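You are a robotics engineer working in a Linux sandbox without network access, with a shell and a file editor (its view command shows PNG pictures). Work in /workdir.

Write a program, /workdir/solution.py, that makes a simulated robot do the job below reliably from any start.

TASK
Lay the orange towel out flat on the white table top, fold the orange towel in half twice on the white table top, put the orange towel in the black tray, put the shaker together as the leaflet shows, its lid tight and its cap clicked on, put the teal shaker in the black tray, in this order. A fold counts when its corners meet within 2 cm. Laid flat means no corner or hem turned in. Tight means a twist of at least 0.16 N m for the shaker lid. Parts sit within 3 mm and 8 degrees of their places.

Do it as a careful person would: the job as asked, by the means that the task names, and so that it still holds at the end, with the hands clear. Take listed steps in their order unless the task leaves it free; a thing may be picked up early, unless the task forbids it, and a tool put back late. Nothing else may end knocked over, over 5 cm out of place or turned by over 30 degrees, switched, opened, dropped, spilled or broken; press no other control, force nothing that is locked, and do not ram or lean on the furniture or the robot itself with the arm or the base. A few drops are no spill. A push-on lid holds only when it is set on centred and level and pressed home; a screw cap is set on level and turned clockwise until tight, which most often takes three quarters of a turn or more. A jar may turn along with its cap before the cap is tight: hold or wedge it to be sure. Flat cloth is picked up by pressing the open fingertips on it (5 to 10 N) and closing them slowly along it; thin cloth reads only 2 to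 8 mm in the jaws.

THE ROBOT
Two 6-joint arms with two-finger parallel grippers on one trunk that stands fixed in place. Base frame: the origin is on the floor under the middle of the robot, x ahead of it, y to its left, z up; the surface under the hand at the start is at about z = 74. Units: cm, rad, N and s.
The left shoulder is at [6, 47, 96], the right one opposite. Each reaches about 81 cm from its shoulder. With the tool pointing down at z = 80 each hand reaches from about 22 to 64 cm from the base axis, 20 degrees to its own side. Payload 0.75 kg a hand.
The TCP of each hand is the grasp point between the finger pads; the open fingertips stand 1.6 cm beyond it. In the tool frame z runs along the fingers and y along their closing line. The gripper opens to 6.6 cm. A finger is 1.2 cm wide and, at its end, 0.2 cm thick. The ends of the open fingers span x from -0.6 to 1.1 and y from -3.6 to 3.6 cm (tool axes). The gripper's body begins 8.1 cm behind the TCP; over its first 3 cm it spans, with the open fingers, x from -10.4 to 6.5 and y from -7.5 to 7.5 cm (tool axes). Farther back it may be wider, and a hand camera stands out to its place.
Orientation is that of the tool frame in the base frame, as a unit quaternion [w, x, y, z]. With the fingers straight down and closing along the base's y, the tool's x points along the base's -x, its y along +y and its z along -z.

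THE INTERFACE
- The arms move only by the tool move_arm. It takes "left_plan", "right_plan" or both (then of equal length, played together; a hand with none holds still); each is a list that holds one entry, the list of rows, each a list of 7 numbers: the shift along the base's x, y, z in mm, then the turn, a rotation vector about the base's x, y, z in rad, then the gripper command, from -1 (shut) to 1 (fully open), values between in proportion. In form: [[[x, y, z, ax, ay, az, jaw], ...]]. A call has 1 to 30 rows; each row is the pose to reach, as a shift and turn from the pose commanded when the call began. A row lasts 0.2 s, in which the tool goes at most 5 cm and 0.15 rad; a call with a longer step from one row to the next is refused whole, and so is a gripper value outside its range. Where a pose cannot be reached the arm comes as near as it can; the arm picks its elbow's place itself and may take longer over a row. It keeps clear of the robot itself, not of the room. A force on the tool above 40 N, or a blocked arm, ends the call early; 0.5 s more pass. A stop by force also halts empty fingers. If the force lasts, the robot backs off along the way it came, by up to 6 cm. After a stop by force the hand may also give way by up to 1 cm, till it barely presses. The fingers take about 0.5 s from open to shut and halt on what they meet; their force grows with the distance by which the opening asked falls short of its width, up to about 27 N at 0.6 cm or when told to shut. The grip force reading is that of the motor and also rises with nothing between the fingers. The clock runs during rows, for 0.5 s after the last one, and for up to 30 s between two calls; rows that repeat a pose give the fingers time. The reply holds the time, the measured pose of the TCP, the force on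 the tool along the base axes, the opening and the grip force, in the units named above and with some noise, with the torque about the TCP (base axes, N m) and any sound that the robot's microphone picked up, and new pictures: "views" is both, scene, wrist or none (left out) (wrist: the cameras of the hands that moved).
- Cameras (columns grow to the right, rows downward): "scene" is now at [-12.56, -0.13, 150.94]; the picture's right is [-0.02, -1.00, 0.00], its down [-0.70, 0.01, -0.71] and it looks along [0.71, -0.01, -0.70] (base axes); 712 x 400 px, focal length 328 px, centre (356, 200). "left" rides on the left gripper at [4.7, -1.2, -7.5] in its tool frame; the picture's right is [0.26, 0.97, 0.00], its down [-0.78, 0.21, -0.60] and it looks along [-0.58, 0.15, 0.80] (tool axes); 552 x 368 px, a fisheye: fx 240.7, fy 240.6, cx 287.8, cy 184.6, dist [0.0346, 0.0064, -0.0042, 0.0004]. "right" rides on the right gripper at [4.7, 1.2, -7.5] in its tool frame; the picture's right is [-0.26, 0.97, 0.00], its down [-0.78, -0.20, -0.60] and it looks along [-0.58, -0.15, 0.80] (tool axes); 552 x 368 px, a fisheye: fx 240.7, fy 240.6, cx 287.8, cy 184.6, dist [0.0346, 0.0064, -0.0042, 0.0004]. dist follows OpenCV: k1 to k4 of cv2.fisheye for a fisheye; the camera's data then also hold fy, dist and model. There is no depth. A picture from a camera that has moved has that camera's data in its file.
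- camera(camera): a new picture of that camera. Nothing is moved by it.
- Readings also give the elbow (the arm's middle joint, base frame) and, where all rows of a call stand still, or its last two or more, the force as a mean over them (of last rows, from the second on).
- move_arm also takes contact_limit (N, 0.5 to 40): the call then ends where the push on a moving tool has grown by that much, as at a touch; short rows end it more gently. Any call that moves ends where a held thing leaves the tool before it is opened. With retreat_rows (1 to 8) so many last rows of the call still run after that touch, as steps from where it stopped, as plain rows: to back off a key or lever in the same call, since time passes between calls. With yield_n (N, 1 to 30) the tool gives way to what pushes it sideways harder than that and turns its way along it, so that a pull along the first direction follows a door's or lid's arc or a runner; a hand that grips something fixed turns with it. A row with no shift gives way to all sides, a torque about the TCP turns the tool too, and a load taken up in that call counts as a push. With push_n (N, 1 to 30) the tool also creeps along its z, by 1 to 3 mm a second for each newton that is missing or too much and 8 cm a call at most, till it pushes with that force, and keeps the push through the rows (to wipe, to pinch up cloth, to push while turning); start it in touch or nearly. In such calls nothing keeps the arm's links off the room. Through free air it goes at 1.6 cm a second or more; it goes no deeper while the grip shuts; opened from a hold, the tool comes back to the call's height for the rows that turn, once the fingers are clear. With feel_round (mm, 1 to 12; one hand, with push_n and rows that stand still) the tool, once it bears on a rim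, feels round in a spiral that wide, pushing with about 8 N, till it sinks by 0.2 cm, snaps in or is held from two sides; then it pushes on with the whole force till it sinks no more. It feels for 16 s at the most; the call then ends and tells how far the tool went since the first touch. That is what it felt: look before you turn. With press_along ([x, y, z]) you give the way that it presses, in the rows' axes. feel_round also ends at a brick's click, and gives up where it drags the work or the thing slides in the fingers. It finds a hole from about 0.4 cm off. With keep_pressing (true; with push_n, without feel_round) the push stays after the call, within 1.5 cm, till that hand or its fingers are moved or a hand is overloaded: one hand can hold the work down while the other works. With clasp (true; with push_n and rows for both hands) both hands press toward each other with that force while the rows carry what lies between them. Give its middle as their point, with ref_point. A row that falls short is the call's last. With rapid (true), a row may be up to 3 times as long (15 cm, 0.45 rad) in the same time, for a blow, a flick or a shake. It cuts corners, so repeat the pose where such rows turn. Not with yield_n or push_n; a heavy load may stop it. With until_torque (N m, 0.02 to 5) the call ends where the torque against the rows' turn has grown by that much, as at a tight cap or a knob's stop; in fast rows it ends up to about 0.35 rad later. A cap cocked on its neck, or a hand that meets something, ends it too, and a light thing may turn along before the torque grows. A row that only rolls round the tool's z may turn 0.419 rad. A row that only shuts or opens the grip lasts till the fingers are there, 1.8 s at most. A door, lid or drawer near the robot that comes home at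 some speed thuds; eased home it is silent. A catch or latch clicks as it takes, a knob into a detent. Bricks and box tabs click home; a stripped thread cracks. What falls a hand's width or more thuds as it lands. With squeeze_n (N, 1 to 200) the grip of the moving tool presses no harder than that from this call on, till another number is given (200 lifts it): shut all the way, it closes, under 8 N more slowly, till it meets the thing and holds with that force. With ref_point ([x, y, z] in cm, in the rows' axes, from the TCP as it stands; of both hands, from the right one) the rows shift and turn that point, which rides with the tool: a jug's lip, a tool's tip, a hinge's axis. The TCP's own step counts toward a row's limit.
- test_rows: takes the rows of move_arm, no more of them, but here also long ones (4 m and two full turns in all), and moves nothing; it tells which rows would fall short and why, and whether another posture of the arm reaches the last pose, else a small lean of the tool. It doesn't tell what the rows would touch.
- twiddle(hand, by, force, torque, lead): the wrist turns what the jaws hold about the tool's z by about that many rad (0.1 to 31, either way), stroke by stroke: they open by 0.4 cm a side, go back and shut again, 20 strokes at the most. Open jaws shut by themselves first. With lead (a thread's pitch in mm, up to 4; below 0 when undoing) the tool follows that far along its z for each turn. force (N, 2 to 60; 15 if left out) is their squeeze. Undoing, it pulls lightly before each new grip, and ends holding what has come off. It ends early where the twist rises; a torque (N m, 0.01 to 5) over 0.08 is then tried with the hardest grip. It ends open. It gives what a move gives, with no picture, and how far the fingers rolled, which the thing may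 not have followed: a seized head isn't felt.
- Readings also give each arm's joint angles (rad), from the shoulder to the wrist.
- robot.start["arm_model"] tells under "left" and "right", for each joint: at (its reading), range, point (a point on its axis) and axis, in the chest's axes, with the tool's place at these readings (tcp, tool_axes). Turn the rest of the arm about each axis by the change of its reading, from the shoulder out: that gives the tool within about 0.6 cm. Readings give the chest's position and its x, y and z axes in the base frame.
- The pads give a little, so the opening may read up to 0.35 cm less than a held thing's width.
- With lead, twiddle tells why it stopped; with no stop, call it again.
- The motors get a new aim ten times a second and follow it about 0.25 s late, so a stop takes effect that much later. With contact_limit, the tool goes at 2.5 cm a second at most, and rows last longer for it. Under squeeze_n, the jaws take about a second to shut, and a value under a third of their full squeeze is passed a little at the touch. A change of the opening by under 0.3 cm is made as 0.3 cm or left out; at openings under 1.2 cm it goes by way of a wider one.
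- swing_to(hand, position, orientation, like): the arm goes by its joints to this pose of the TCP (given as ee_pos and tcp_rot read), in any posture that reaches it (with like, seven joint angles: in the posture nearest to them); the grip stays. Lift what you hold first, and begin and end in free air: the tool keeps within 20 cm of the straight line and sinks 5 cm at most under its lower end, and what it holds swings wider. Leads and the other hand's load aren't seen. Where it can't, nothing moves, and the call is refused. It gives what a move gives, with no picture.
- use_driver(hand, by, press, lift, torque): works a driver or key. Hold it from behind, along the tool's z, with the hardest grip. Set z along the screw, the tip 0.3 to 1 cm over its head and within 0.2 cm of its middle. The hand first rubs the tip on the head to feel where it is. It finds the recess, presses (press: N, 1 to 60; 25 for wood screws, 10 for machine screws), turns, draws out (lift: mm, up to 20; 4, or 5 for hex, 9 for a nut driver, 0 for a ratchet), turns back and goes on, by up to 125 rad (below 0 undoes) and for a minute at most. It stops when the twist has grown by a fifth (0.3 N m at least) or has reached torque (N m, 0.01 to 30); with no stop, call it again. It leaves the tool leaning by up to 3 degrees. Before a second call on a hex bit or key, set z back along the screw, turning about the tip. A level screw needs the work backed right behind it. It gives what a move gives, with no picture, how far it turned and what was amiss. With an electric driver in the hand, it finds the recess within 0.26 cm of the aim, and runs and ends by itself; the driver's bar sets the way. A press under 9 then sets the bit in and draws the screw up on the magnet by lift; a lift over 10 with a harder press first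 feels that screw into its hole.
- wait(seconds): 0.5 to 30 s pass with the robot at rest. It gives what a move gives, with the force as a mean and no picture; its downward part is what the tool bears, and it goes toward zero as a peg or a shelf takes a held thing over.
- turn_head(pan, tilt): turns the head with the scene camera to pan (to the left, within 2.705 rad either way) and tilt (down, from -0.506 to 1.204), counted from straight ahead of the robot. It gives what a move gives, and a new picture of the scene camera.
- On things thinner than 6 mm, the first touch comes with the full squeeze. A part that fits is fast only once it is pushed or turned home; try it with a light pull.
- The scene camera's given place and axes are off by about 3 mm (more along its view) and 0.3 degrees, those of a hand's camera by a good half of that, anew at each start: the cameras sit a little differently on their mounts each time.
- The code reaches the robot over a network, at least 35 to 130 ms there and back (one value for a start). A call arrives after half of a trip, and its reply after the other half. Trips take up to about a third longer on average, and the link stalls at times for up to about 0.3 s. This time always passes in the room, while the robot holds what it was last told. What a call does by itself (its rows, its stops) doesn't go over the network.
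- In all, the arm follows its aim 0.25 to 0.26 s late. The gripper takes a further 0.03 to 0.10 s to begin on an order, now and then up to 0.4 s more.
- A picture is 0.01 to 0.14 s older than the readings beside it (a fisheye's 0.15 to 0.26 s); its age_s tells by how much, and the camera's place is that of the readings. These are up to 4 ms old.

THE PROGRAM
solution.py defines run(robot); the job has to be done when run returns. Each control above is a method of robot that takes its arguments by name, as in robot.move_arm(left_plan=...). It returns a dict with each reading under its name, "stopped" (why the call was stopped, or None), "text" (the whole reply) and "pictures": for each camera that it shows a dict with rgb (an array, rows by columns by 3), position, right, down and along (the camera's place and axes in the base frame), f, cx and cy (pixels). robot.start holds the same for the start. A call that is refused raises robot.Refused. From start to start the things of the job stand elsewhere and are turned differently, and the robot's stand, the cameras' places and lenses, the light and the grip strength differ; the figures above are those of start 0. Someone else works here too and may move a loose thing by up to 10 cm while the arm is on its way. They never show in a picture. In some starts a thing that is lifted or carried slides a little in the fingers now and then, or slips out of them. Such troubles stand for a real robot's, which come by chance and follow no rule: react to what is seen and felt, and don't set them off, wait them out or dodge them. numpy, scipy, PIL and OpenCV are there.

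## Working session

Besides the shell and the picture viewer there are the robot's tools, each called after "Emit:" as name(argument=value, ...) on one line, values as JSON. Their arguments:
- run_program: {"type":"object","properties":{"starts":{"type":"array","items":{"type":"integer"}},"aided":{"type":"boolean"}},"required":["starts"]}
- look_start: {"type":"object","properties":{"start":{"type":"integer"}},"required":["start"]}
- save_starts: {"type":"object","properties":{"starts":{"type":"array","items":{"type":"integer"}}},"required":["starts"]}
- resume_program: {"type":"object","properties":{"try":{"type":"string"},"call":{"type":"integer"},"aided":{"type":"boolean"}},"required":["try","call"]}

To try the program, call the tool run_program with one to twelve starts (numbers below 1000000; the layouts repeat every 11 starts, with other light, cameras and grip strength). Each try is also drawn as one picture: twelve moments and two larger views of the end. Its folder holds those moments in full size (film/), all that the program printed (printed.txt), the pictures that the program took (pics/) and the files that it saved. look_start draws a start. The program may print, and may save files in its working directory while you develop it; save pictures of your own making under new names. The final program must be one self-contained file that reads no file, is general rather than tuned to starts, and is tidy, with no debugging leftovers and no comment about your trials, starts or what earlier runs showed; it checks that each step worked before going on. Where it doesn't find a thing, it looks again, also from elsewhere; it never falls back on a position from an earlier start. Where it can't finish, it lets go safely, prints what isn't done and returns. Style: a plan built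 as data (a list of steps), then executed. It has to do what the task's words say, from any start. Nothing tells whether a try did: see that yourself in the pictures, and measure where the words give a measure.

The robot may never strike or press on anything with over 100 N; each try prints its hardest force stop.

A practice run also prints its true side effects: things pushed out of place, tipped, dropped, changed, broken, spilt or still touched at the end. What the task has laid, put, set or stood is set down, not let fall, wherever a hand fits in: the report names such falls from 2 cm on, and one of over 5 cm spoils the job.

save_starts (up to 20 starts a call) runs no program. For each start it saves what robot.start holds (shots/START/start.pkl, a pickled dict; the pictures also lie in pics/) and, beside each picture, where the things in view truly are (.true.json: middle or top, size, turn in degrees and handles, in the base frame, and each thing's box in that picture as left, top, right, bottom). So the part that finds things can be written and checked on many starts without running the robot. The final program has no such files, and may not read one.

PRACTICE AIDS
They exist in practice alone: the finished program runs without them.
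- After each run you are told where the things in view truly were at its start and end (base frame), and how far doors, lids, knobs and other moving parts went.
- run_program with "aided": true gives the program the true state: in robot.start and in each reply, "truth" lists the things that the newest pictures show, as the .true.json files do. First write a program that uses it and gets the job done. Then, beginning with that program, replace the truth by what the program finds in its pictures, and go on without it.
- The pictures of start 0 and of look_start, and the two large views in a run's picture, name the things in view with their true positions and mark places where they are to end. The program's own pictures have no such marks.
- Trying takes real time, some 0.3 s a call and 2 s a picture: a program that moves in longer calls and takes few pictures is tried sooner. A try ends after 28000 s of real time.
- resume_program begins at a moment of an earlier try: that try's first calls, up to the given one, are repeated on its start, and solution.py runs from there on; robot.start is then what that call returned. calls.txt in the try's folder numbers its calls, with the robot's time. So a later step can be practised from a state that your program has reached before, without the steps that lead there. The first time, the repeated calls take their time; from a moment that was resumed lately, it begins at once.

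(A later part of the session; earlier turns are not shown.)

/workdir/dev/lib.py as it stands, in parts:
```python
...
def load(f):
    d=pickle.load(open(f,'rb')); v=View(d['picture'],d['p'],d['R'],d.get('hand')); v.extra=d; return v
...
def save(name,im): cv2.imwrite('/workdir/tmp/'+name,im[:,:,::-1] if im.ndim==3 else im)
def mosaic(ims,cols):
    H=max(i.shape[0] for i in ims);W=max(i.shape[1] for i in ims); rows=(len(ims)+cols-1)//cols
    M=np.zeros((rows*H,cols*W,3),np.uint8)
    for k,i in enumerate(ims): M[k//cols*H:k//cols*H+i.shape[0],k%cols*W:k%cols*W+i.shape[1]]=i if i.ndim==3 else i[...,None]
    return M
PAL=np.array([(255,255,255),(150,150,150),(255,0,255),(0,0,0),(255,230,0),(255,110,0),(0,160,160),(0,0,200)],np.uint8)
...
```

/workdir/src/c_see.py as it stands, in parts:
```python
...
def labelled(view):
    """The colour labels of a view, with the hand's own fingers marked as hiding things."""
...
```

```bash
cd /workdir; for k in 22 23 24 25 26 27 28 29 30 31 33; do echo "== $k: $(grep -h -A1 'sits strainer' runs/053_start$k/printed.txt | cut -c1-150 | tr '\n' ' ')"; done; ls runs/053_start25/v | sed -n 1,200p | tr '\n' ' ' | cut -c1-1500; cat dev/lib.py
```

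```text
== 22: 
== 23: 
== 24: 
== 25: 
== 26: 
== 27: 
== 28: 
== 29: 
== 30: 
== 31: 
== 33: 
001_scene_c3.pkl 001_scene_c3.png 002_left_c5.pkl 002_left_c5.png 003_left_c10.pkl 003_left_c10.png 004_left_c18.pkl 004_left_c18.png 005_left_c20.pkl 005_left_c20.png 006_left_c32.pkl 006_left_c32.png 007_left_c34.pkl 007_left_c34.png 008_left_c39.pkl 008_left_c39.png 009_left_c54.pkl 009_left_c54.png 010_left_c56.pkl 010_left_c56.png 011_left_c60.pkl 011_left_c60.png 012_left_c75.pkl 012_left_c75.png 013_left_c78.pkl 013_left_c78.png 014_left_c82.pkl 014_left_c82.png 015_left_c96.pkl 015_left_c96.png 016_make_room_scene.pkl 016_make_room_scene.png 017_scene_c100.pkl 017_scene_c100.png 018_left_c102.pkl 018_left_c102.png 019_left_c106.pkl 019_left_c106.png 020_left_c120.pkl 020_left_c120.png 021_scene_c123.pkl 021_scene_c123.png 022_left_c125.pkl 022_left_c125.png 023_left_c128.pkl 023_left_c128.png 024_left_c143.pkl 024_left_c143.png 025_scene_c146.pkl 025_scene_c146.png 026_stand_bottle_scene.pkl 026_stand_bottle_scene.png 027_scene_c148.pkl 027_scene_c148.png 028_right_c155.pkl 028_right_c155.png 029_right_c160.pkl 029_right_c160.png 030_right_c165.pkl 030_right_c165.png 031_left_c171.pkl 031_left_c171.png 032_left_c173.pkl 032_left_c173.png 033_left_c175.pkl 033_left_c175.png 034_left_c179.pkl 034_left_c179.png 035_left_c189.pkl 035_left_c189.png 036_left_c191.pkl 036_left_c191.png 037_entry_scene.pkl 037_entry_scene.png 038_seat_scene.pkl 038_seat_scene.png 039_left_c212.pkl 039_left_c212.png 040_ball_scene.pkl 040_ball_scene.png 041_left_c215.pkl 041_left_c215.png 042_
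import glob,pickle,json,time,numpy as np
np.set_printoptions(precision=2, suppress=True, linewidth=170)
exec(''.join(open(f).read() for f in sorted(glob.glob('/workdir/src/*.py'))))
def load(f):
    d=pickle.load(open(f,'rb')); v=View(d['picture'],d['p'],d['R'],d.get('hand')); v.extra=d; return v
def shot(n,cam='scene'):
    s=pickle.load(open(f'/workdir/shots/{n}/start.pkl','rb')); v=View(s['pictures'][cam])
    T={t['name']:t for t in json.load(open(f'/workdir/shots/{n}/pics/000_{cam}.true.json'))['things']}
    return v,T
def save(name,im): cv2.imwrite('/workdir/tmp/'+name,im[:,:,::-1] if im.ndim==3 else im)
def mosaic(ims,cols):
    H=max(i.shape[0] for i in ims);W=max(i.shape[1] for i in ims); rows=(len(ims)+cols-1)//cols
    M=np.zeros((rows*H,cols*W,3),np.uint8)
    for k,i in enumerate(ims): M[k//cols*H:k//cols*H+i.shape[0],k%cols*W:k%cols*W+i.shape[1]]=i if i.ndim==3 else i[...,None]
    return M
PAL=np.array([(255,255,255),(150,150,150),(255,0,255),(0,0,0),(255,230,0),(255,110,0),(0,160,160),(0,0,200)],np.uint8)
def draw(im,v,part,foot,axes=np.eye(3),col=(255,0,0),z=1):
    m=part.mask(v,foot,axes,np.zeros(2,int),np.array(v.rgb.shape[1::-1]),z)
    cs,_=cv2.findContours(m,cv2.RETR_LIST,cv2.CHAIN_APPROX_NONE); cv2.drawContours(im,cs,-1,col,1); return im
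NAMES={'teal shaker':BOTTLE,'whisk ball':BALL,'carry ring':RING,'yellow strainer':STRAINER,'shaker lid':LID,'spout cap':CAP}
def true_foot(t):
    c=at(t['centre'],t['foot_top_z'][0])
    return c-1.2*heading(t['yaw']) if t['name']=='carry ring' else c
class _Unp(pickle.Unpickler):
    def persistent_load(s, n): return globals()[n]
def ck(path): return _Unp(open('/workdir/runs/'+path,'rb')).load()[0]
def pic(path):
    d=json.load(open(path[:-4]+'.json')); d=dict(d.get('camera',d)); d['rgb']=cv2.imread(path)[:,:,::-1].copy(); return d
def calviews(run,name='room'):
    """The 17 calibration views of a run, calibrated."""
    job=ck('%s/ck_%s.pkl'%(run,name)); rig=job.rig; views=[]; P='/workdir/runs/%s/pics/'%run
    for arm in rig.arms:
        fs=sorted(glob.glob(P+'*_%s.png'%arm.side)); p0=pic(fs[0]); 
        for f in fs[1:9]:
            d=pic(f); Rc=camera_axes(d); s=arm.sign
            mount=np.array([[0.26*s,0.97,0],[-0.78,0.21*s,-0.6],[-0.58,0.15*s,0.8]]).T; mount=Rotation.from_matrix(mount).as_matrix()
            R=Rc@mount.T; p=np.array(d['position'])-R@[4.7,-1.2*s,-7.5]
            o,sh=arm.offsets,arm.shift; arm.offsets,arm.shift=np.zeros(6),np.zeros(3); q=arm.solve(p,R); arm.offsets,arm.shift=o,sh
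            views.append(arm.view(d,q))
    views.append(rig.scene(pic(sorted(glob.glob(P+'*scene.png'))[1])))
    return job,views
```

```bash
cd /workdir; cat dev/sl.sh; ls runs | tail -14; grep -H 'sits strainer' runs/053_start*/printed.txt | cut -c1-150; ls runs/053_start25/v | grep -n "c33[0-9]"
```

```text
#!/bin/sh
# compact shaker log: sl.sh NNN_startK [from-pattern]
grep -v "^==\|File\|~~\|\^\^\|Traceback\|   miss\|in hand\|right sees\|^>> entry\|^>> press\|^True" /workdir/runs/$1/log.txt | sed 's/np.float64//g; s/\(\.[0-9][0-9][0-9]\)[0-9]*/\1/g; s/ L \[.*//' | sed -n "/${2:-.}/,\$p" | cut -c1-170
051_start25
052_start25
053_start22
053_start23
053_start24
053_start25
053_start26
053_start27
053_start28
053_start29
053_start30
053_start31
053_start32
053_start33
131:066_left_c332.pkl
132:066_left_c332.png
135:068_left_c337.pkl
136:068_left_c337.png
```

```bash
cd /workdir; grep -H 'sits strainer' runs/053_start*/log.txt | cut -c1-150;  grep -H '>> strainer' runs/053_start*/log.txt | sed 's/ L \[.*//' | cut -c1-170
```

```text
runs/053_start22/log.txt:   sits strainer [-0.08 -0.08  0.  ] [0.74 0.95 0.75 0.95]
runs/053_start23/log.txt:   sits strainer [ 0.04 -0.04  0.  ] [0.74 0.97 0.75 0.97]
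runs/053_start24/log.txt:   sits strainer [ 0.04 -0.08  0.  ] [0.74 0.96 0.75 0.96]
runs/053_start25/log.txt:   sits strainer [-0.52  0.41  0.  ] [0.72 0.97 0.76 0.97]
runs/053_start26/log.txt:   sits strainer [-0.15  0.04  0.  ] [0.7  0.97 0.73 0.97]
runs/053_start27/log.txt:   sits strainer [-0.45  0.38  0.  ] [0.72 0.97 0.79 0.97]
runs/053_start28/log.txt:   sits strainer [-0.08  0.11  0.  ] [0.73 0.96 0.75 0.97]
runs/053_start29/log.txt:   sits strainer [-0.56  0.38  0.  ] [0.7  0.96 0.78 0.96]
runs/053_start30/log.txt:   sits strainer [-0.08  0.    0.  ] [0.75 0.94 0.77 0.94]
runs/053_start31/log.txt:   sits strainer [-0.45  0.34  0.  ] [0.73 0.97 0.78 0.97]
runs/053_start33/log.txt:   sits strainer [ 0.   -0.04  0.  ] [0.73 0.99 0.73 0.99]
runs/053_start22/log.txt:>> strainer c575 shaker [36.  5.] z74.0 y-43 t0 | strainer [36.1  4.9] z88.2 y-110 t0
runs/053_start23/log.txt:>> strainer c859 shaker [36.3  4.9] z74.0 y-48 t1 | strainer [36.5  4.8] z88.2 y-110 t1
runs/053_start24/log.txt:>> strainer c486 shaker [36.2  4.9] z74.0 y-7 t0 | strainer [36.3  4.9] z88.2 y-104 t0
runs/053_start25/log.txt:>> strainer c333 shaker [35.9  8.5] z74.0 y-50 t0 | strainer [35.9  8.5] z88.2 y-96 t0
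runs/053_start26/log.txt:>> strainer c299 shaker [36.4  9.4] z74.0 y-50 t0 | strainer [36.4  9.4] z88.2 y-128 t0
runs/053_start27/log.txt:>> strainer c724 shaker [35.9  4.9] z74.0 y-51 t0 | strainer [35.8  4.9] z88.2 y-83 t0
runs/053_start28/log.txt:>> strainer c220 shaker [36.3  5.6] z74.0 y-11 t0 | strainer [36.4  5.5] z88.2 y-101 t0
runs/053_start29/log.txt:>> strainer c504 shaker [36.3  4.8] z74.0 y-58 t0 | strainer [36.2  4.8] z88.2 y-87 t0
runs/053_start30/log.txt:>> strainer c566 shaker [36.3  9.3] z74.0 y-49 t0 | strainer [36.3  9.3] z88.2 y-122 t0
runs/053_start31/log.txt:>> strainer c302 shaker [36.1  4.8] z74.0 y-57 t0 | strainer [36.   4.8] z88.2 y-145 t0
runs/053_start33/log.txt:>> strainer c618 shaker [35.9  5.6] z74.0 y-48 t0 | strainer [35.9  5.6] z88.2 y-110 t0
```

```bash
cd /workdir; cat > tmp/st.py <<'E'
import sys; sys.path.insert(0,'dev')
from lib import *
ims=[]
for k,c in ((25,332),(29,503),(22,574),(26,298)):
    fs=glob.glob(f'runs/053_start{k}/v/*left_c{c}.pkl'); 
    v=load(fs[0]); ims.append(v.rgb[40:300,130:430]); ims.append(PAL[labelled(v)][40:300,130:430])
save('a.png',mosaic(ims,4))
E
python3 tmp/st.py
```

```text
(no output)
```

View /workdir/tmp/a.png

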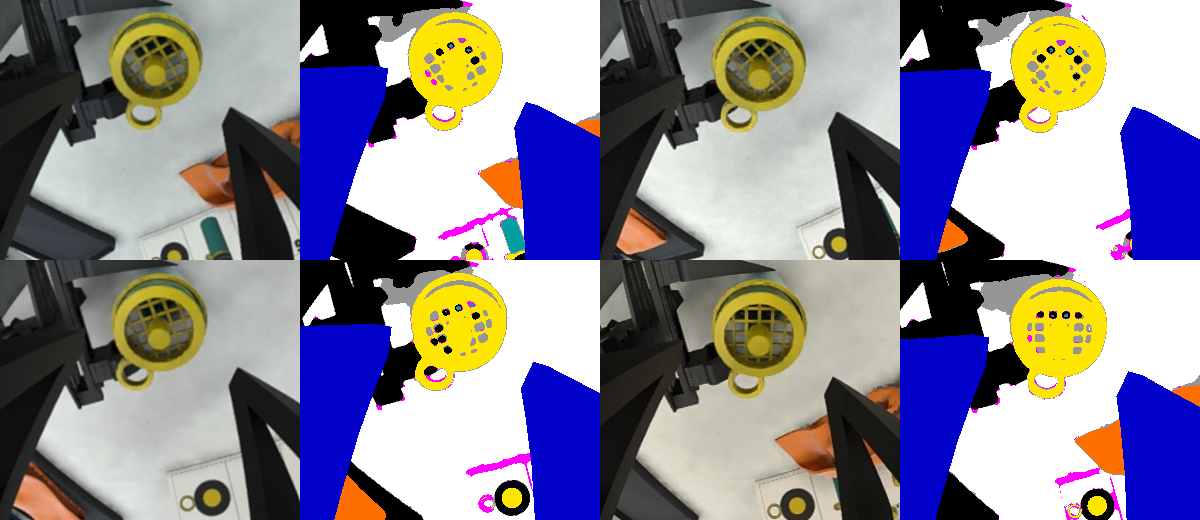

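```bash
cd /workdir; grep -v "^==\|File\|~~\|\^\^" runs/053_start32/log.txt | sed 's/np.float64//g; s/\(\.[0-9][0-9][0-9]\)[0-9]*/\1/g; s/ L \[.*//' | sed -n '/put the ball in/,$p' | grep -v "miss 1[67]\|miss 15.55" | cut -c1-175 | head -70
```

```text
done: put the ball in its place
   top bottle [35.96  6.38 74.  ] ((0.892), (0.545))
   in hand ring [ 0.33 -0.37  1.97] [0.3  0.05 1.97] [0.37 0.03 1.68] tipped 0.3 [0.65 0.85 0.78 0.83]
   in hand ring [0.37 0.03 1.68] [0.37 0.03 1.68] [0.36 0.03 1.63] tipped 0.5 [0.76 0.83 0.76 0.83]
     miss 15.15 [-0.02 -0.05  0.13]
     miss 14.75 [-0.17 -0.04  0.23]
     miss 14.40 [-0.06  0.07  0.31]
>> entry c492 shaker [35.5  5.6] z73.9 y-22 t12 | ring [36.03  6.72] z88.3 y-50 t6
   in hand ring [0.37 0.03 1.68] [0.34 0.03 1.68] [ 0.4  -0.02  1.51] tipped 5.6 [0.64 0.77 0.71 0.73]
     miss 14.00 [-0.05  0.04  0.57]
>> seat c495 shaker [35.5  5.6] z73.9 y-22 t12 | ring [36.23  6.72] z87.7 y-50 t9
     short 1.819
   in hand ring [0.37 0.03 1.68] [0.37 0.03 1.68] [0.42 0.03 1.62] tipped 9.1 [0.57 0.82 0.77 0.85]
     miss 15.15 [-0.02 -0.04 -0.05]
     miss 14.75 [ 0.   -0.11  0.34]
     miss 14.40 [-0.05 -0.    0.5 ]
>> entry c511 shaker [35.6  5.6] z73.9 y-22 t12 | ring [36.23  6.62] z88.5 y-50 t5
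   in hand ring [0.42 0.03 1.62] [0.44 0.02 1.62] [0.48 0.02 1.57] tipped 4.8 [0.68 0.85 0.78 0.85]
     miss 15.15 [-0.08 -0.    0.14]
     miss 14.75 [-0.02 -0.07  0.44]
>> entry c526 shaker [35.6  5.5] z73.9 y-22 t12 | ring [36.41  6.51] z88.9 y-49 t3
   in hand ring [0.48 0.02 1.57] [0.48 0.02 1.57] [0.48 0.02 1.6 ] tipped 2.1 [0.73 0.85 0.78 0.86]
     miss 15.15 [ 0.03 -0.01  0.02]
     miss 14.75 [ 0.08 -0.06  0.29]
     miss 14.40 [ 0.05 -0.05  0.48]
>> entry c537 shaker [35.6  5.5] z73.9 y-22 t12 | ring [36.31  6.51] z88.5 y-49 t4
   in hand ring [0.48 0.02 1.6 ] [0.44 0.05 1.6 ] [0.49 0.05 1.64] tipped 3.8 [0.7  0.86 0.79 0.87]
     miss 15.15 [ 0.02  0.14 -0.02]
     miss 14.75 [0.04 0.09 0.06]
     miss 14.40 [0.11 0.02 0.3 ]
>> entry c553 shaker [35.6  5.5] z73.9 y-22 t12 | ring [36.31  6.81] z88.4 y-49 t3
   in hand ring [0.49 0.05 1.64] [0.46 0.04 1.64] [0.48 0.03 1.58] tipped 0.3 [0.68 0.71 0.7  0.71]
     miss 14.00 [0.03 0.06 0.51]
     miss 13.60 [-0.02 -0.07  0.82]
>> seat c557 shaker [35.8  5.3] z73.9 y-23 t11 | ring [36.61  6.51] z88.3 y-49 t2
     short 1.669
   in hand ring [0.49 0.05 1.64] [0.48 0.04 1.64] [0.5  0.04 1.63] tipped 0.5 [0.79 0.87 0.79 0.87]
     miss 15.15 [-0.02 -0.07  0.04]
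     miss 14.75 [ 0.02 -0.01  0.18]
     miss 14.40 [ 0.04 -0.02  0.42]
>> entry c568 shaker [35.7  5.4] z73.9 y-23 t11 | ring [36.31  6.41] z88.3 y-49 t6
   in hand ring [0.48 0.04 1.64] [0.4  0.09 1.64] [0.47 0.09 1.72] tipped 3.8 [0.71 0.87 0.8  0.88]
     miss 15.15 [-0.04 -0.13  0.1 ]
     miss 14.75 [-0.1  -0.15 -0.09]
     miss 14.40 [-0.15 -0.22  0.22]
>> entry c579 shaker [35.6  5.5] z73.9 y-23 t11 | ring [36.31  6.71] z88.4 y-49 t3
   in hand ring [0.47 0.09 1.72] [0.44 0.05 1.72] [0.52 0.02 1.47] tipped 1.3 [0.68 0.7  0.72 0.71]
     miss 14.00 [-0.16 -0.22  0.44]
     miss 13.60 [-0.19 -0.09  0.73]
>> seat c583 shaker [35.8  5.4] z73.9 y-23 t11 | ring [36.51  6.51] z88.2 y-49 t3
     short 1.580
   in hand ring [0.47 0.09 1.72] [0.47 0.05 1.72] [0.5  0.02 1.61] tipped 0.5 [0.78 0.88 0.79 0.87]
     miss 15.15 [ 0.01 -0.02  0.02]
     miss 14.75 [0.12 0.08 0.02]
     miss 14.40 [0.19 0.13 0.32]
>> entry c594 shaker [35.5  5.5] z73.9 y-22 t11 | ring [36.11  6.61] z88.6 y-49 t3
   in hand ring [0.47 0.05 1.72] [0.44 0.05 1.72] [0.51 0.02 1.48] tipped 1.1 [0.72 0.76 0.76 0.76]
     miss 14.00 [0.23 0.07 0.64]
>> seat c597 shaker [35.6  5.5] z73.9 y-23 t11 | ring [36.3   6.49] z88.4 y-48 t5
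     short 1.886
   in hand ring [0.47 0.05 1.72] [0.4  0.1  1.72] [0.45 0.08 1.73] tipped 2.7 [0.75 0.88 0.79 0.89]
     miss 15.15 [ 0.05 -0.12  0.3 ]
     miss 14.75 [ 0.21 -0.23  0.11]
     miss 14.40 [ 0.18 -0.18  0.29]
>> entry c608 shaker [35.5  5.6] z73.9 y-22 t11 | ring [36.01  6.81] z88.5 y-49 t3
   in hand ring [0.45 0.08 1.73] [0.42 0.04 1.73] [0.46 0.04 1.42] tipped 0.5 [0.7  0.72 0.74 0.77]
     miss 14.00 [ 0.21 -0.27  0.44]
     miss 13.60 [ 0.2  -0.28  0.7 ]
>> seat c612 shaker [35.5  5.5] z73.9 y-23 t11 | ring [36.1   6.69] z88.3 y-48 t2
     short 1.546
```

```bash
cd /workdir; grep -v "^==\|File\|~~\|\^\^" runs/053_start32/log.txt | sed 's/np.float64//g; s/\(\.[0-9][0-9][0-9]\)[0-9]*/\1/g' | sed -n '/CHECK stow_towel/,/put the ball in/p' | grep -v "miss 1[67]\|miss 15.55" | cut -c1-230 | tail -32; for k in 22 23 24 25 26 27 28 29 30 31 33; do echo $k $(grep -h '>> \(entry\|seat\)' runs/053_start$k/log.txt | grep -o "shaker [^|]*|" | grep -o " t[0-9]*" | tr -d ' \n'); done
```

```text
CHECK stow_towel True c330 t587 gaps [1.28 1.57 2.22 2.42 2.73 3.97]
>> stand_bottle c389 shaker [35.7  6.2] z74.0 y-51 t0 L [ 24.93  55.2  102.84] 6.6 R [ 24.89 -55.03 104.66] F [-3.6, -2.9, -3.7]
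CHECK stand_bottle True c389 t676
done: stand the bottle within reach of both hands
   right sees [35.84  5.73 74.  ] ((0.928), (0.879))
   right sees [35.72  5.67 74.  ] ((0.917), (0.880))
   right sees [35.84  5.6  74.  ] ((0.951), (0.823))
   top bottle [35.66  5.65 74.  ] ((0.973), (0.588))
   in hand ball [0.1  0.19 2.48] [0.26 0.08 2.48] [0.19 0.08 2.36] tipped 3.8 [0.8  0.82 0.81 0.81]
   in hand ball [0.26 0.08 2.48] [ 0.37 -0.03  2.48] [ 0.14 -0.    2.05] tipped 12.1 [0.91 0.85 0.97 0.83]
     miss 15.15 [ 0.   -0.03 -0.13]
     miss 14.75 [-0.04  0.03 -0.14]
     miss 14.40 [-0.05  0.04 -0.2 ]
>> entry c455 shaker [35.8  6.1] z74.0 y-51 t0 | ball [35.8  6.1] z87.7 y-149 t12 L [35.66  5.65 88.66] 3.56 R [35.84  5.53 81.01] F [9.3, -14.6, -0.2]
     miss 14.35 [ 0.14 -0.22  0.25]
     miss 14.30 [-0.04 -0.01 -0.01]
>> seat c458 shaker [35.8  6.1] z74.0 y-51 t0 | ball [35.8  6. ] z87.8 y-149 t12 L [35.68  5.59 88.75] 3.56 R [35.84  5.53 81.01] F [2.5, -4.6, 1.6]
     short -0.005
   [459] move_arm: heard: thud
   floor 0.026 0.078
>> ball c463 shaker [35.3  5.7] z74.0 y-22 t12 | ball [34.8  5.3] z74.3 y-136 t12 L [38.53  8.57 93.07] 6.07 R [35.75  5.67 81.12] F [6.6, -8.9, -1.0]
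CHECK ball True c463 t787
done: put the ball in its place
22 t0t0t2t1t0t0t0t0t0t0
23 t1t1t3t3t2t2t1t1t1t1t1t1t1t1t1t1t1t1
24 t0t0t0t0t0t0t0t0t0t0t0
25 t0t0t0t0t0t0t0t1t0t1
26 t0t0t0t0t0t0t0t0t0t0t0t0t0t0t1t0t0t0t0t0
27 t0t0t0t0t0t0t0
28 t0t0t0t0t0t0t0t0t0t0
29 t0t0t0t0t0t0
30 t0t0t0t0t0t0t0t0t0t0
31 t0t0t0t0t0t0
33 t0t0t0t0t0t0t0t0t0t0t0t0t0t1t1
```

```bash
cd /workdir; cat src/b_rig.py
```

```text
class Arm:
    """One arm: its readings, its calibration and the friction in its joints."""

    BAND = np.array([4.0, 12.0, 8.5, 2.0, 2.4, 4.5]) * 1e-3    # dead band of each joint
    SAG = np.array([0.0, 42.0, 35.0, 0.0, 0.0, 0.0]) * 1e-3    # droop per metre of lever
    WEIGHT = 18.0                                              # the load that this droop stands for

    def __init__(self, side, start):
        self.side = side
        self.sign = 1.0 if side == "left" else -1.0
        self.kin = Kinematics(start["arm_model"][side], np.array(start["chest position"]))
        self.offsets, self.shift = np.zeros(6), np.zeros(3)
        self.read(start)
        self.aim = self.q + self.sag(self.q)
        self.jaw = 1.0
        picture = start["pictures"][side]
        p, R = self.pose()
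        self.camera_p, self.camera_R = R.T @ (picture["position"] - p), R.T @ camera_axes(picture)

    def read(self, reply):
        self.q = np.array(reply[self.side + "_joint angles"])[self.kin.used]
        self.opening = reply[self.side + "_opening"]

    def sag(self, q):
        return self.SAG * self.kin.levers(q)

    def pose(self, q=None):
        p, R, _ = self.kin.forward((self.q if q is None else q) + self.offsets)
        return p + self.shift, R

    @property
    def p(self):
        return self.pose()[0]

    @property
    def R(self):
        return self.pose()[1]

    def solve(self, p, R, q=None):
        if q is None:
            away = p - self.kin.shoulder
            q = np.array([-self.sign * np.arctan2(away[1], away[0]), 0.3, 1.3, 0.0, 1.3, 0.0])
            R0 = self.kin.forward(q)[1]
            q[5] = self.kin.forward(q)[2][3:, 5] @ logm(R @ R0.T)
        return self.kin.inverse(p - self.shift, R, q, self.offsets)

    def outward(self, p):
        return bearing(p[:2] - self.kin.shoulder[:2])

    def reaches(self, p, R, spare=1.0):
        """Whether the arm gets there with this much to spare, clear of the trunk and without a straight wrist."""
        p = np.asarray(p, float)
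        beyond = spare * unit(p - self.kin.shoulder)
        q = self.solve(p + beyond, R)
        if q is None or q[4] < 0.22:
            return False
        read_p, read_R, _ = self.kin.forward(q)
        wrist = read_p - beyond - 8.4 * read_R[:, 2]
        return wrist[0] > 25.2 or wrist[2] > 93.5

    def reaching(self, point, R):
        """The pose that has the fingertips at this point: these axes, or leant otherwise as the reach asks."""
        lean, axis = np.degrees(np.arccos(np.clip(-R[2, 2], -1, 1))), np.cross(UP, R[:, 2])
        upright, outward = turn(axis, lean) @ R, heading(self.outward(point) - 90)
        for leant in itertools.chain((turn(axis, less) @ R for less in np.arange(0, lean, 3)),
                                     (turn(outward, more) @ upright for more in np.r_[0:91:3, -3:-22:-3])):
            if self.reaches(point - leant @ TIPS, leant):
                return point - leant @ TIPS, leant
        raise Trouble(f"the {self.side} hand cannot reach {np.round(point)}")

    def touching(self, point, yaw=None, lean=0.0, toward=0.0):
        """The pose that has the fingertips at this point, leant toward a bearing as far as the reach allows."""
        return self.reaching(point, tool(self.outward(point) if yaw is None else yaw, lean, toward))

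    @property
    def tips(self):
        return self.p + self.R @ TIPS

    @property
    def holding(self):
        return self.jaw < -0.9 and self.opening > 0.1

    def bearing_down(self, force):
        """The joint command that makes the tool press straight down from where it is."""
        return self.q + self.sag(self.q) - self.SAG * self.kin.forward(self.q)[2][2] / 100 * force / self.WEIGHT

    def view(self, picture, q=None):
        p, R = self.pose(q)
        opening = self.opening if q is None else FULL_OPENING
        return View(picture, p + R @ self.camera_p, R @ self.camera_R, (p, R, opening))

    def route(self, poses):
        """From here through these poses: in straight lines, or by the joints where the arm cannot follow those."""
        route, q = [self.pose()], self.q
        for p, R in poses:
            p, end = np.asarray(p, float), q
            for pose in glide([route[-1], (p, R)], 12):
                end = None if end is None else self.solve(*pose, end)
            if end is None:
                end = next((way for way in (self.solve(p, R), self.solve(p, R, q)) if way is not None), None)
                if end is None:
                    raise Trouble(f"the {self.side} hand cannot reach {np.round(p)}")
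                route += [self.pose(q + share * (end - q)) for share in np.arange(1, 10) / 10]
            route.append((p, R))
            q = end
        return route

    def aims(self, path):
        """Joint commands that make the tool follow the path in spite of droop and friction."""
        q, rest = self.q, self.q
        slack = np.clip((self.aim - q - self.sag(q)) / self.BAND, -1, 1)
        aims = []
        for p, R, _ in path:
            q = self.solve(p, R, q)
            if q is None:
                raise Trouble(f"the {self.side} hand cannot reach {np.round(p)}")
            moves = abs(q - rest) > 0.0008
            slack, rest = np.where(moves, np.sign(q - rest), slack), np.where(moves, q, rest)
            aims.append(rest + self.sag(rest) + self.BAND * slack)
        return aims

    def rows(self, aims, jaws):
        p0, R0, _ = self.kin.forward(self.aim)
        poses = [self.kin.forward(aim) for aim in aims]
        return [[float(v) for v in np.r_[10 * (p - p0), logm(R @ R0.T), jaw]]
                for (p, R, _), jaw in zip(poses, jaws)]

    def loosen(self):
        """In free air the command lies within the dead band of the reading."""
        rest = self.q + self.sag(self.q)
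        self.aim = rest + np.clip(self.aim - rest, -self.BAND, self.BAND)


def jaw_for(opening):
    return float(np.clip(2 * opening / FULL_OPENING - 1, -1, 1))


def rows_needed(poses, speed):
    length = sum(norm(b[0] - a[0]) for a, b in zip(poses, poses[1:]))
    angle = sum(norm(logm(b[1] @ a[1].T)) for a, b in zip(poses, poses[1:]))
    return int(np.ceil(1.25 * max(length / (0.2 * speed), angle / 0.1, 0.7)))


def glide(poses, count):
    """`count` poses along the polyline through these, easing in and out."""
    spans = [max(norm(b[0] - a[0]), 25 * norm(logm(b[1] @ a[1].T)), 1e-6)
             for a, b in zip(poses, poses[1:])]
    marks = np.r_[0, np.cumsum(spans)] / sum(spans)
    t = (np.arange(count) + 0.5) / count
    pace = np.minimum(1, np.minimum(t, 1 - t) / 0.18 + 0.05)
    out = []
    for s in np.cumsum(pace) / pace.sum():
        k = min(np.searchsorted(marks, s) - 1, len(spans) - 1)
        u = (s - marks[k]) / (marks[k + 1] - marks[k])
        (p0, R0), (p1, R1) = poses[k], poses[k + 1]
        out.append((p0 + u * (p1 - p0), expm(u * logm(R1 @ R0.T)) @ R0))
    return out


class Rig:
    """The robot, moved in calibrated coordinates."""

    def __init__(self, robot):
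        self.robot = robot
        self.left, self.right = Arm("left", robot.start), Arm("right", robot.start)
        self.arms = (self.left, self.right)
        self.scene_shift, self.scene_turn = np.zeros(3), np.eye(3)
        self.reply = robot.start
        self.heard = ""

    def other(self, arm):
        return self.right if arm is self.left else self.left

    def call(self, name, **arguments):
        try:
            self.reply = getattr(self.robot, name)(**arguments)
        except self.robot.Refused as refusal:
            raise Trouble(f"{name} was refused: {refusal}")
        for arm in self.arms:
            arm.read(self.reply)
        self.heard += str(self.reply.get("heard") or "")
        return self.reply

    def send(self, commands, free=True, **options):
        """Play joint commands, {arm: (aims, jaws)}; tell whether all rows ran."""
        count = max(len(aims) for aims, _ in commands.values())
        for first in range(0, count, 30):
            steps = range(first, min(first + 30, count))
            parts = {arm: ([aims[min(k, len(aims) - 1)] for k in steps],
                           [jaws[min(k, len(jaws) - 1)] for k in steps])
                     for arm, (aims, jaws) in commands.items()}
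            plans = {arm.side + "_plan": [arm.rows(*part)] for arm, part in parts.items()}
            reply = self.call("move_arm", **plans, **options)
            stopped = reply["stopped"] or "robot's body" in reply["text"]
            for arm, (aims, jaws) in parts.items():
                arm.aim = arm.q + arm.sag(arm.q) if stopped else aims[-1]
                arm.jaw = jaws[-1]
            if stopped:
                return False
        for arm in commands:
            if free:
                arm.loosen()
        return True

    def follow(self, routes, speed=12.0, opening=None, hold=1, free=True, **options):
        """Move the hands together, each through its list of (position, axes)."""
        routes = {arm: arm.route(poses) for arm, poses in routes.items()}
        count = max(rows_needed(poses, speed) for poses in routes.values())
        for _ in range(4):
            commands = {}
            for arm, poses in routes.items():
                jaw = arm.jaw if opening is None else jaw_for(opening)
                path = [(p, R, jaw) for p, R in glide(poses, count)]
                path += path[-1:] * hold
                commands[arm] = (arm.aims(path), [jaw] * len(path))
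            if all(self.steps_fit(arm, aims) for arm, (aims, _) in commands.items()):
                break
            count = int(count * 1.4) + 1
        return self.send(commands, free, **options)

    @staticmethod
    def steps_fit(arm, aims):
        poses = [arm.kin.forward(aim) for aim in [arm.aim] + aims]
        return all(norm(b[0] - a[0]) < 4.8 and norm(logm(b[1] @ a[1].T)) < 0.145
                   for a, b in zip(poses, poses[1:]))

    def move(self, arm, p=None, R=None, **options):
        pose = (arm.p if p is None else p, arm.R if R is None else R)
        return self.follow({arm: [pose]}, **options)

    def settle(self, arm, p, R, within=0.08, **options):
        """Move there and correct until the readings agree."""
        for _ in range(4):
            if not self.move(arm, p, R, **options):
                return False
            if norm(arm.p - p) < within and norm(logm(arm.R @ R.T)) < 0.012:
                break
        return True

    def creep(self, arm, p, R):
        """A short, exact step: each joint keeps the lead that it needed on the step before."""
        goal = arm.solve(p, R, arm.q)
        if goal is None:
            raise Trouble(f"the {arm.side} hand cannot reach {np.round(p)}")
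        lack, lead = goal - arm.q, arm.aim - arm.q - arm.sag(arm.q)
        way = np.sign(lack) * (abs(lack) > 0.0007)
        lead = np.where(way == 0, 0.7 * lead, way * np.clip(way * lead, 0.7 * arm.BAND, 1.4 * arm.BAND))
        return self.steer(arm, goal + arm.sag(goal) + lead, 2 + int(2 * norm(p - arm.p)))

    def sink(self, arm, p, R, lag=0.45):
        """Creep straight down to a pose; tell whether nothing held the hand up."""
        for z in np.linspace(arm.p[2], p[2], 2 + int(abs(arm.p[2] - p[2]) / 0.7))[1:]:
            if not self.creep(arm, at(p, z), R) or arm.p[2] > z + lag:
                return False
        if norm(arm.p - p) > 0.15:
            self.creep(arm, p, R)
        return norm(arm.p - p) < 0.35

    def swing(self, arm, p, R):
        """Go there by the joints, which may take the wrist through its straight position."""
        q = arm.solve(p, R)
        if q is None:
            raise Trouble(f"the {arm.side} hand cannot reach {np.round(p)}")
        aim, like = q + arm.sag(q), np.zeros(7)
        like[arm.kin.used] = aim
        p, R, _ = arm.kin.forward(aim)
        self.call("swing_to", hand=arm.side, position=p.tolist(), like=like.tolist(),
                  orientation=np.roll(Rotation.from_matrix(R).as_quat(), 1).tolist())
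        arm.aim = aim
        arm.loosen()

    def steer(self, arm, aim, rows, **options):
        """Change the joint command evenly, over so many rows."""
        aims = list(np.linspace(arm.aim, aim, rows + 1)[1:]) + [aim]
        return self.send({arm: (aims, [arm.jaw] * len(aims))}, free=False, **options)

    def grip(self, arms, opening, rows=1, **options):
        """Change only the opening, over so many rows."""
        commands = {}
        for arm in arms:
            jaws = np.linspace(arm.jaw, jaw_for(opening), rows + 1)[1:]
            commands[arm] = ([arm.aim] * (rows + 2), list(jaws))
        return self.send(commands, free=False, **options)

    def picture(self, camera):
        return self.robot.camera(camera=camera)["pictures"][camera]

    def look(self, arm):
        return arm.view(self.picture(arm.side))

    def scene(self, picture=None):
        picture = picture or self.picture("scene")
        return View(picture, picture["position"] + self.scene_shift,
                    self.scene_turn @ camera_axes(picture))


# ---------------------------------------------------------------- calibration

TABLE = 74.0              # the calibrated frame is tied to the table top by touch


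def features(view):
    grey = cv2.cvtColor(view.rgb, cv2.COLOR_RGB2GRAY)
    dark = (grey < 0.3 * np.percentile(grey, 90)).astype(np.uint8)
    robot_body = cv2.morphologyEx(dark, cv2.MORPH_OPEN, np.ones((21 if view.fisheye else 13,) * 2))
    sift = cv2.SIFT_create(contrastThreshold=0.015)
    points, codes = sift.detectAndCompute(grey, 1 - cv2.dilate(robot_body, np.ones((9, 9))))
    if len(points) < 2:
        return np.zeros((0, 3)), np.zeros((0, 128))
    pixels = np.array([point.pt for point in points]) - 0.25
    return view.own_rays(pixels), np.sqrt(codes / codes.sum(1, keepdims=True))


def match_views(views):
    """Pairs of rays, in camera axes, that two pictures have to the same spot."""
    found = [features(view) for view in views]
    pairs = []
    for i, j in itertools.combinations(range(len(views)), 2):
        (rays_i, codes_i), (rays_j, codes_j) = found[i], found[j]
        if min(len(rays_i), len(rays_j)) < 2:
            continue
        a, b = rays_i @ views[i].R.T, rays_j @ views[j].R.T
        spots = views[i].p + a * (TABLE + 3 - views[i].p[2]) / np.minimum(a[:, 2:], -0.05)
        near = unit(spots - views[j].p) @ b.T > np.cos(np.radians(22))
        likeness = np.where(near, codes_i @ codes_j.T, 0)
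        best = likeness.argmax(1)
        second, first = np.sqrt(np.maximum(2 - 2 * np.sort(likeness, 1)[:, -2:], 0)).T
        mutual = likeness.argmax(0)[best] == np.arange(len(a))
        for k in np.nonzero(mutual & (first < 0.75 * second) & (first < 0.49))[0]:
            pairs.append((i, j, rays_i[k], rays_j[best[k]]))
    return [np.array(column) for column in zip(*pairs)]


def fingertips(arm, pictures):
    """The sharp corners of the open fingers: (place in the tool frame, pixel)."""
    light = np.max([p["rgb"].mean(2) / np.percentile(p["rgb"], 90) for p in pictures], 0).astype(np.float32)
    view = View(pictures[0], arm.camera_p, arm.camera_R)
    steps = np.arange(-13, 13, 0.2)
    for side in (-1, 1):
        corner = np.array([0.83, side * 3.35, TIP])
        guess = view.project(corner)
        way = unit(guess - view.project(corner + [-0.6, side * 0.15, -0.8]))
        grid = guess + np.stack(np.meshgrid(steps, steps), -1)
        patch = view.sample(light, grid)
        dark = grid[patch < np.percentile(patch, [3, 80]).mean()]
        yield corner, dark[dark @ way > (dark @ way).max() - 0.5].mean(0)


class Calibration:
    """Joint offsets and camera mounts, from what the cameras see in common and from touches."""

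    HAND = np.r_[np.radians([1.5, 1, 1, 3, 3, 3]), [0.3] * 3, np.radians([0.2] * 3), [0.12] * 3]
    SPREAD = np.r_[HAND, HAND, np.radians([0.3] * 3), [0.3] * 3]

    def __init__(self, rig, shots, scene_picture):
        self.rig, self.shots, self.scene_picture = rig, shots, scene_picture
        self.mounts = [(arm.camera_p, arm.camera_R) for arm in rig.arms]
        self.touches = []
        self.tips = []
        for arm in rig.arms:
            own = [picture for owner, _, picture in shots if owner is arm]
            self.tips += [(arm, own[0], corner, pixel) for corner, pixel in fingertips(arm, own)]
        self.x = np.zeros(len(self.SPREAD))
        self.pairs = match_views(self.views())
        if not self.pairs:
            raise Trouble("the cameras see nothing in common")

    def views(self):
        return [arm.view(picture, q) for arm, q, picture in self.shots] + [self.rig.scene(self.scene_picture)]

    def adopt(self, x):
        x = x * self.SPREAD
        for arm, (p, R), own in zip(self.rig.arms, self.mounts, x[:30].reshape(2, 15)):
            arm.offsets, arm.shift = own[:6], own[6:9]
            arm.camera_R, arm.camera_p = expm(own[9:12]) @ R, p + own[12:]
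        self.rig.scene_turn, self.rig.scene_shift = expm(x[30:33]), x[33:]

    def misses(self, x):
        """By how many pixels each pair of rays fails to meet."""
        self.adopt(x)
        views = self.views()
        places, axes = np.array([v.p for v in views]), np.array([v.R for v in views])
        i, j, a, b = self.pairs
        a, b = np.einsum("nij,nj->ni", axes[i], a), np.einsum("nij,nj->ni", axes[j], b)
        base = unit(places[j] - places[i])
        na, nb = np.cross(base, a), np.cross(base, b)
        return 240 * (na * b).sum(1) / np.sqrt((na ** 2).sum(1) + (nb ** 2).sum(1) + 1e-9)

    def fit(self, scales):
        def residuals(x):
            seen = self.misses(x) * weights
            felt = [(lowest_tip(*arm.pose(q), 0.0) - TABLE) / 0.03 for arm, q in self.touches]
            tips = [View(picture, arm.camera_p, arm.camera_R).project(corner) - pixel
                    for arm, picture, corner, pixel in self.tips]
            return np.r_[seen, felt, np.ravel(tips) / 0.6, x]

        for scale in scales:
            weights = 1 / (1 + (self.misses(self.x) / scale) ** 2) / max(scale, 1.5)
            self.x = least_squares(residuals, self.x, max_nfev=3).x
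        good = abs(self.misses(self.x)) < 1.2
        owners = np.array([arm.side for arm, _, _ in self.shots] + ["scene"])
        return {side: int((good & ((owners[self.pairs[0]] == side) | (owners[self.pairs[1]] == side))).sum())
                for side in ("left", "right", "scene")}


def lowest_tip(p, R, opening):
    """The height of the lowest corner of the fingertips."""
    return p[2] + TIP * R[2, 2] + min(0.83 * R[2, 0], -0.3 * R[2, 0]) - (opening / 2 + 0.2) * abs(R[2, 1])
```

```bash
cd /workdir; ls runs/053_start32; grep -n "^\[\?4\(5[7-9]\|6[0-4]\)\b" runs/053_start32/trace.txt | cut -c1-260; sed -n '457,465p' runs/053_start32/calls.txt | cut -c1-200; ls runs/053_start32/v | grep -n "c4[56]\|ball\|seat" | head -20
```

```text
calls.txt
ck_ball.pkl
ck_fold_crosswise.pkl
ck_fold_lengthwise.pkl
ck_make_room.pkl
ck_spread.pkl
ck_stand_bottle.pkl
ck_stow_towel.pkl
film
film.png
log.txt
pics
printed.txt
solution.py
trace.txt
v
338:457 move_arm t768.9 l tips [35.68  5.59 88.75] z [-0.13  0.16 -0.98] o 3.56 F [2.5, -4.6, 1.6] r tips [36.59  6.86 80.49] z [ 0.49  0.86 -0.17] o 5.61 F [0.5, -0.1, 4.0]
339:459 move_arm t780.4 l tips [35.71  5.76 88.78] z [-0.13  0.17 -0.98] o 4.29 F [0.9, -1.1, 3.2] r tips [36.48  6.93 80.49] z [ 0.48  0.86 -0.17] o 5.61 F [0.5, 0.4, 2.7]
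340:460 move_arm t782.7 l tips [36.06  6.19 91.84] z [-0.14  0.2  -0.97] o 4.39 F [-13.1, 21.6, -21.0] r tips [36.97  7.81 83.67] z [ 0.49  0.87 -0.1 ] o 5.61 F [-1.3, -2.1, 17.2]
341:461 move_arm t787.1 l tips [38.53  8.57 93.07] z [ 0.01 -0.   -1.  ] o 6.07 F [6.6, -8.9, -1.0] r tips [36.5   7.01 80.6 ] z [ 0.48  0.86 -0.17] o 5.38 F [0.3, 1.4, 3.1]
342:464 move_arm t791.7 l tips [35.62  5.33 92.4 ] z [ 0.   -0.02 -1.  ] o 6.57 F [-3.6, 5.9, -0.2] r tips [36.47  6.96 80.57] z [ 0.48  0.86 -0.17] o 5.38 F [-0.1, 0.6, 2.5]
457 768.9 s move_arm
458 769.0 s camera
459 780.4 s move_arm
460 782.7 s move_arm
461 787.1 s move_arm
462 787.2 s camera
463 787.3 s camera
464 791.7 s move_arm
465 791.7 s camera
233:117_seat_scene.pkl
234:117_seat_scene.png
235:118_left_c462.pkl
236:118_left_c462.png
237:119_ball_scene.pkl
238:119_ball_scene.png
239:120_left_c465.pkl
240:120_left_c465.png
241:121_left_c468.pkl
242:121_left_c468.png
253:127_seat_scene.pkl
254:127_seat_scene.png
273:137_seat_scene.pkl
274:137_seat_scene.png
285:143_seat_scene.pkl
286:143_seat_scene.png
293:147_seat_scene.pkl
294:147_seat_scene.png
301:151_seat_scene.pkl
302:151_seat_scene.png
```

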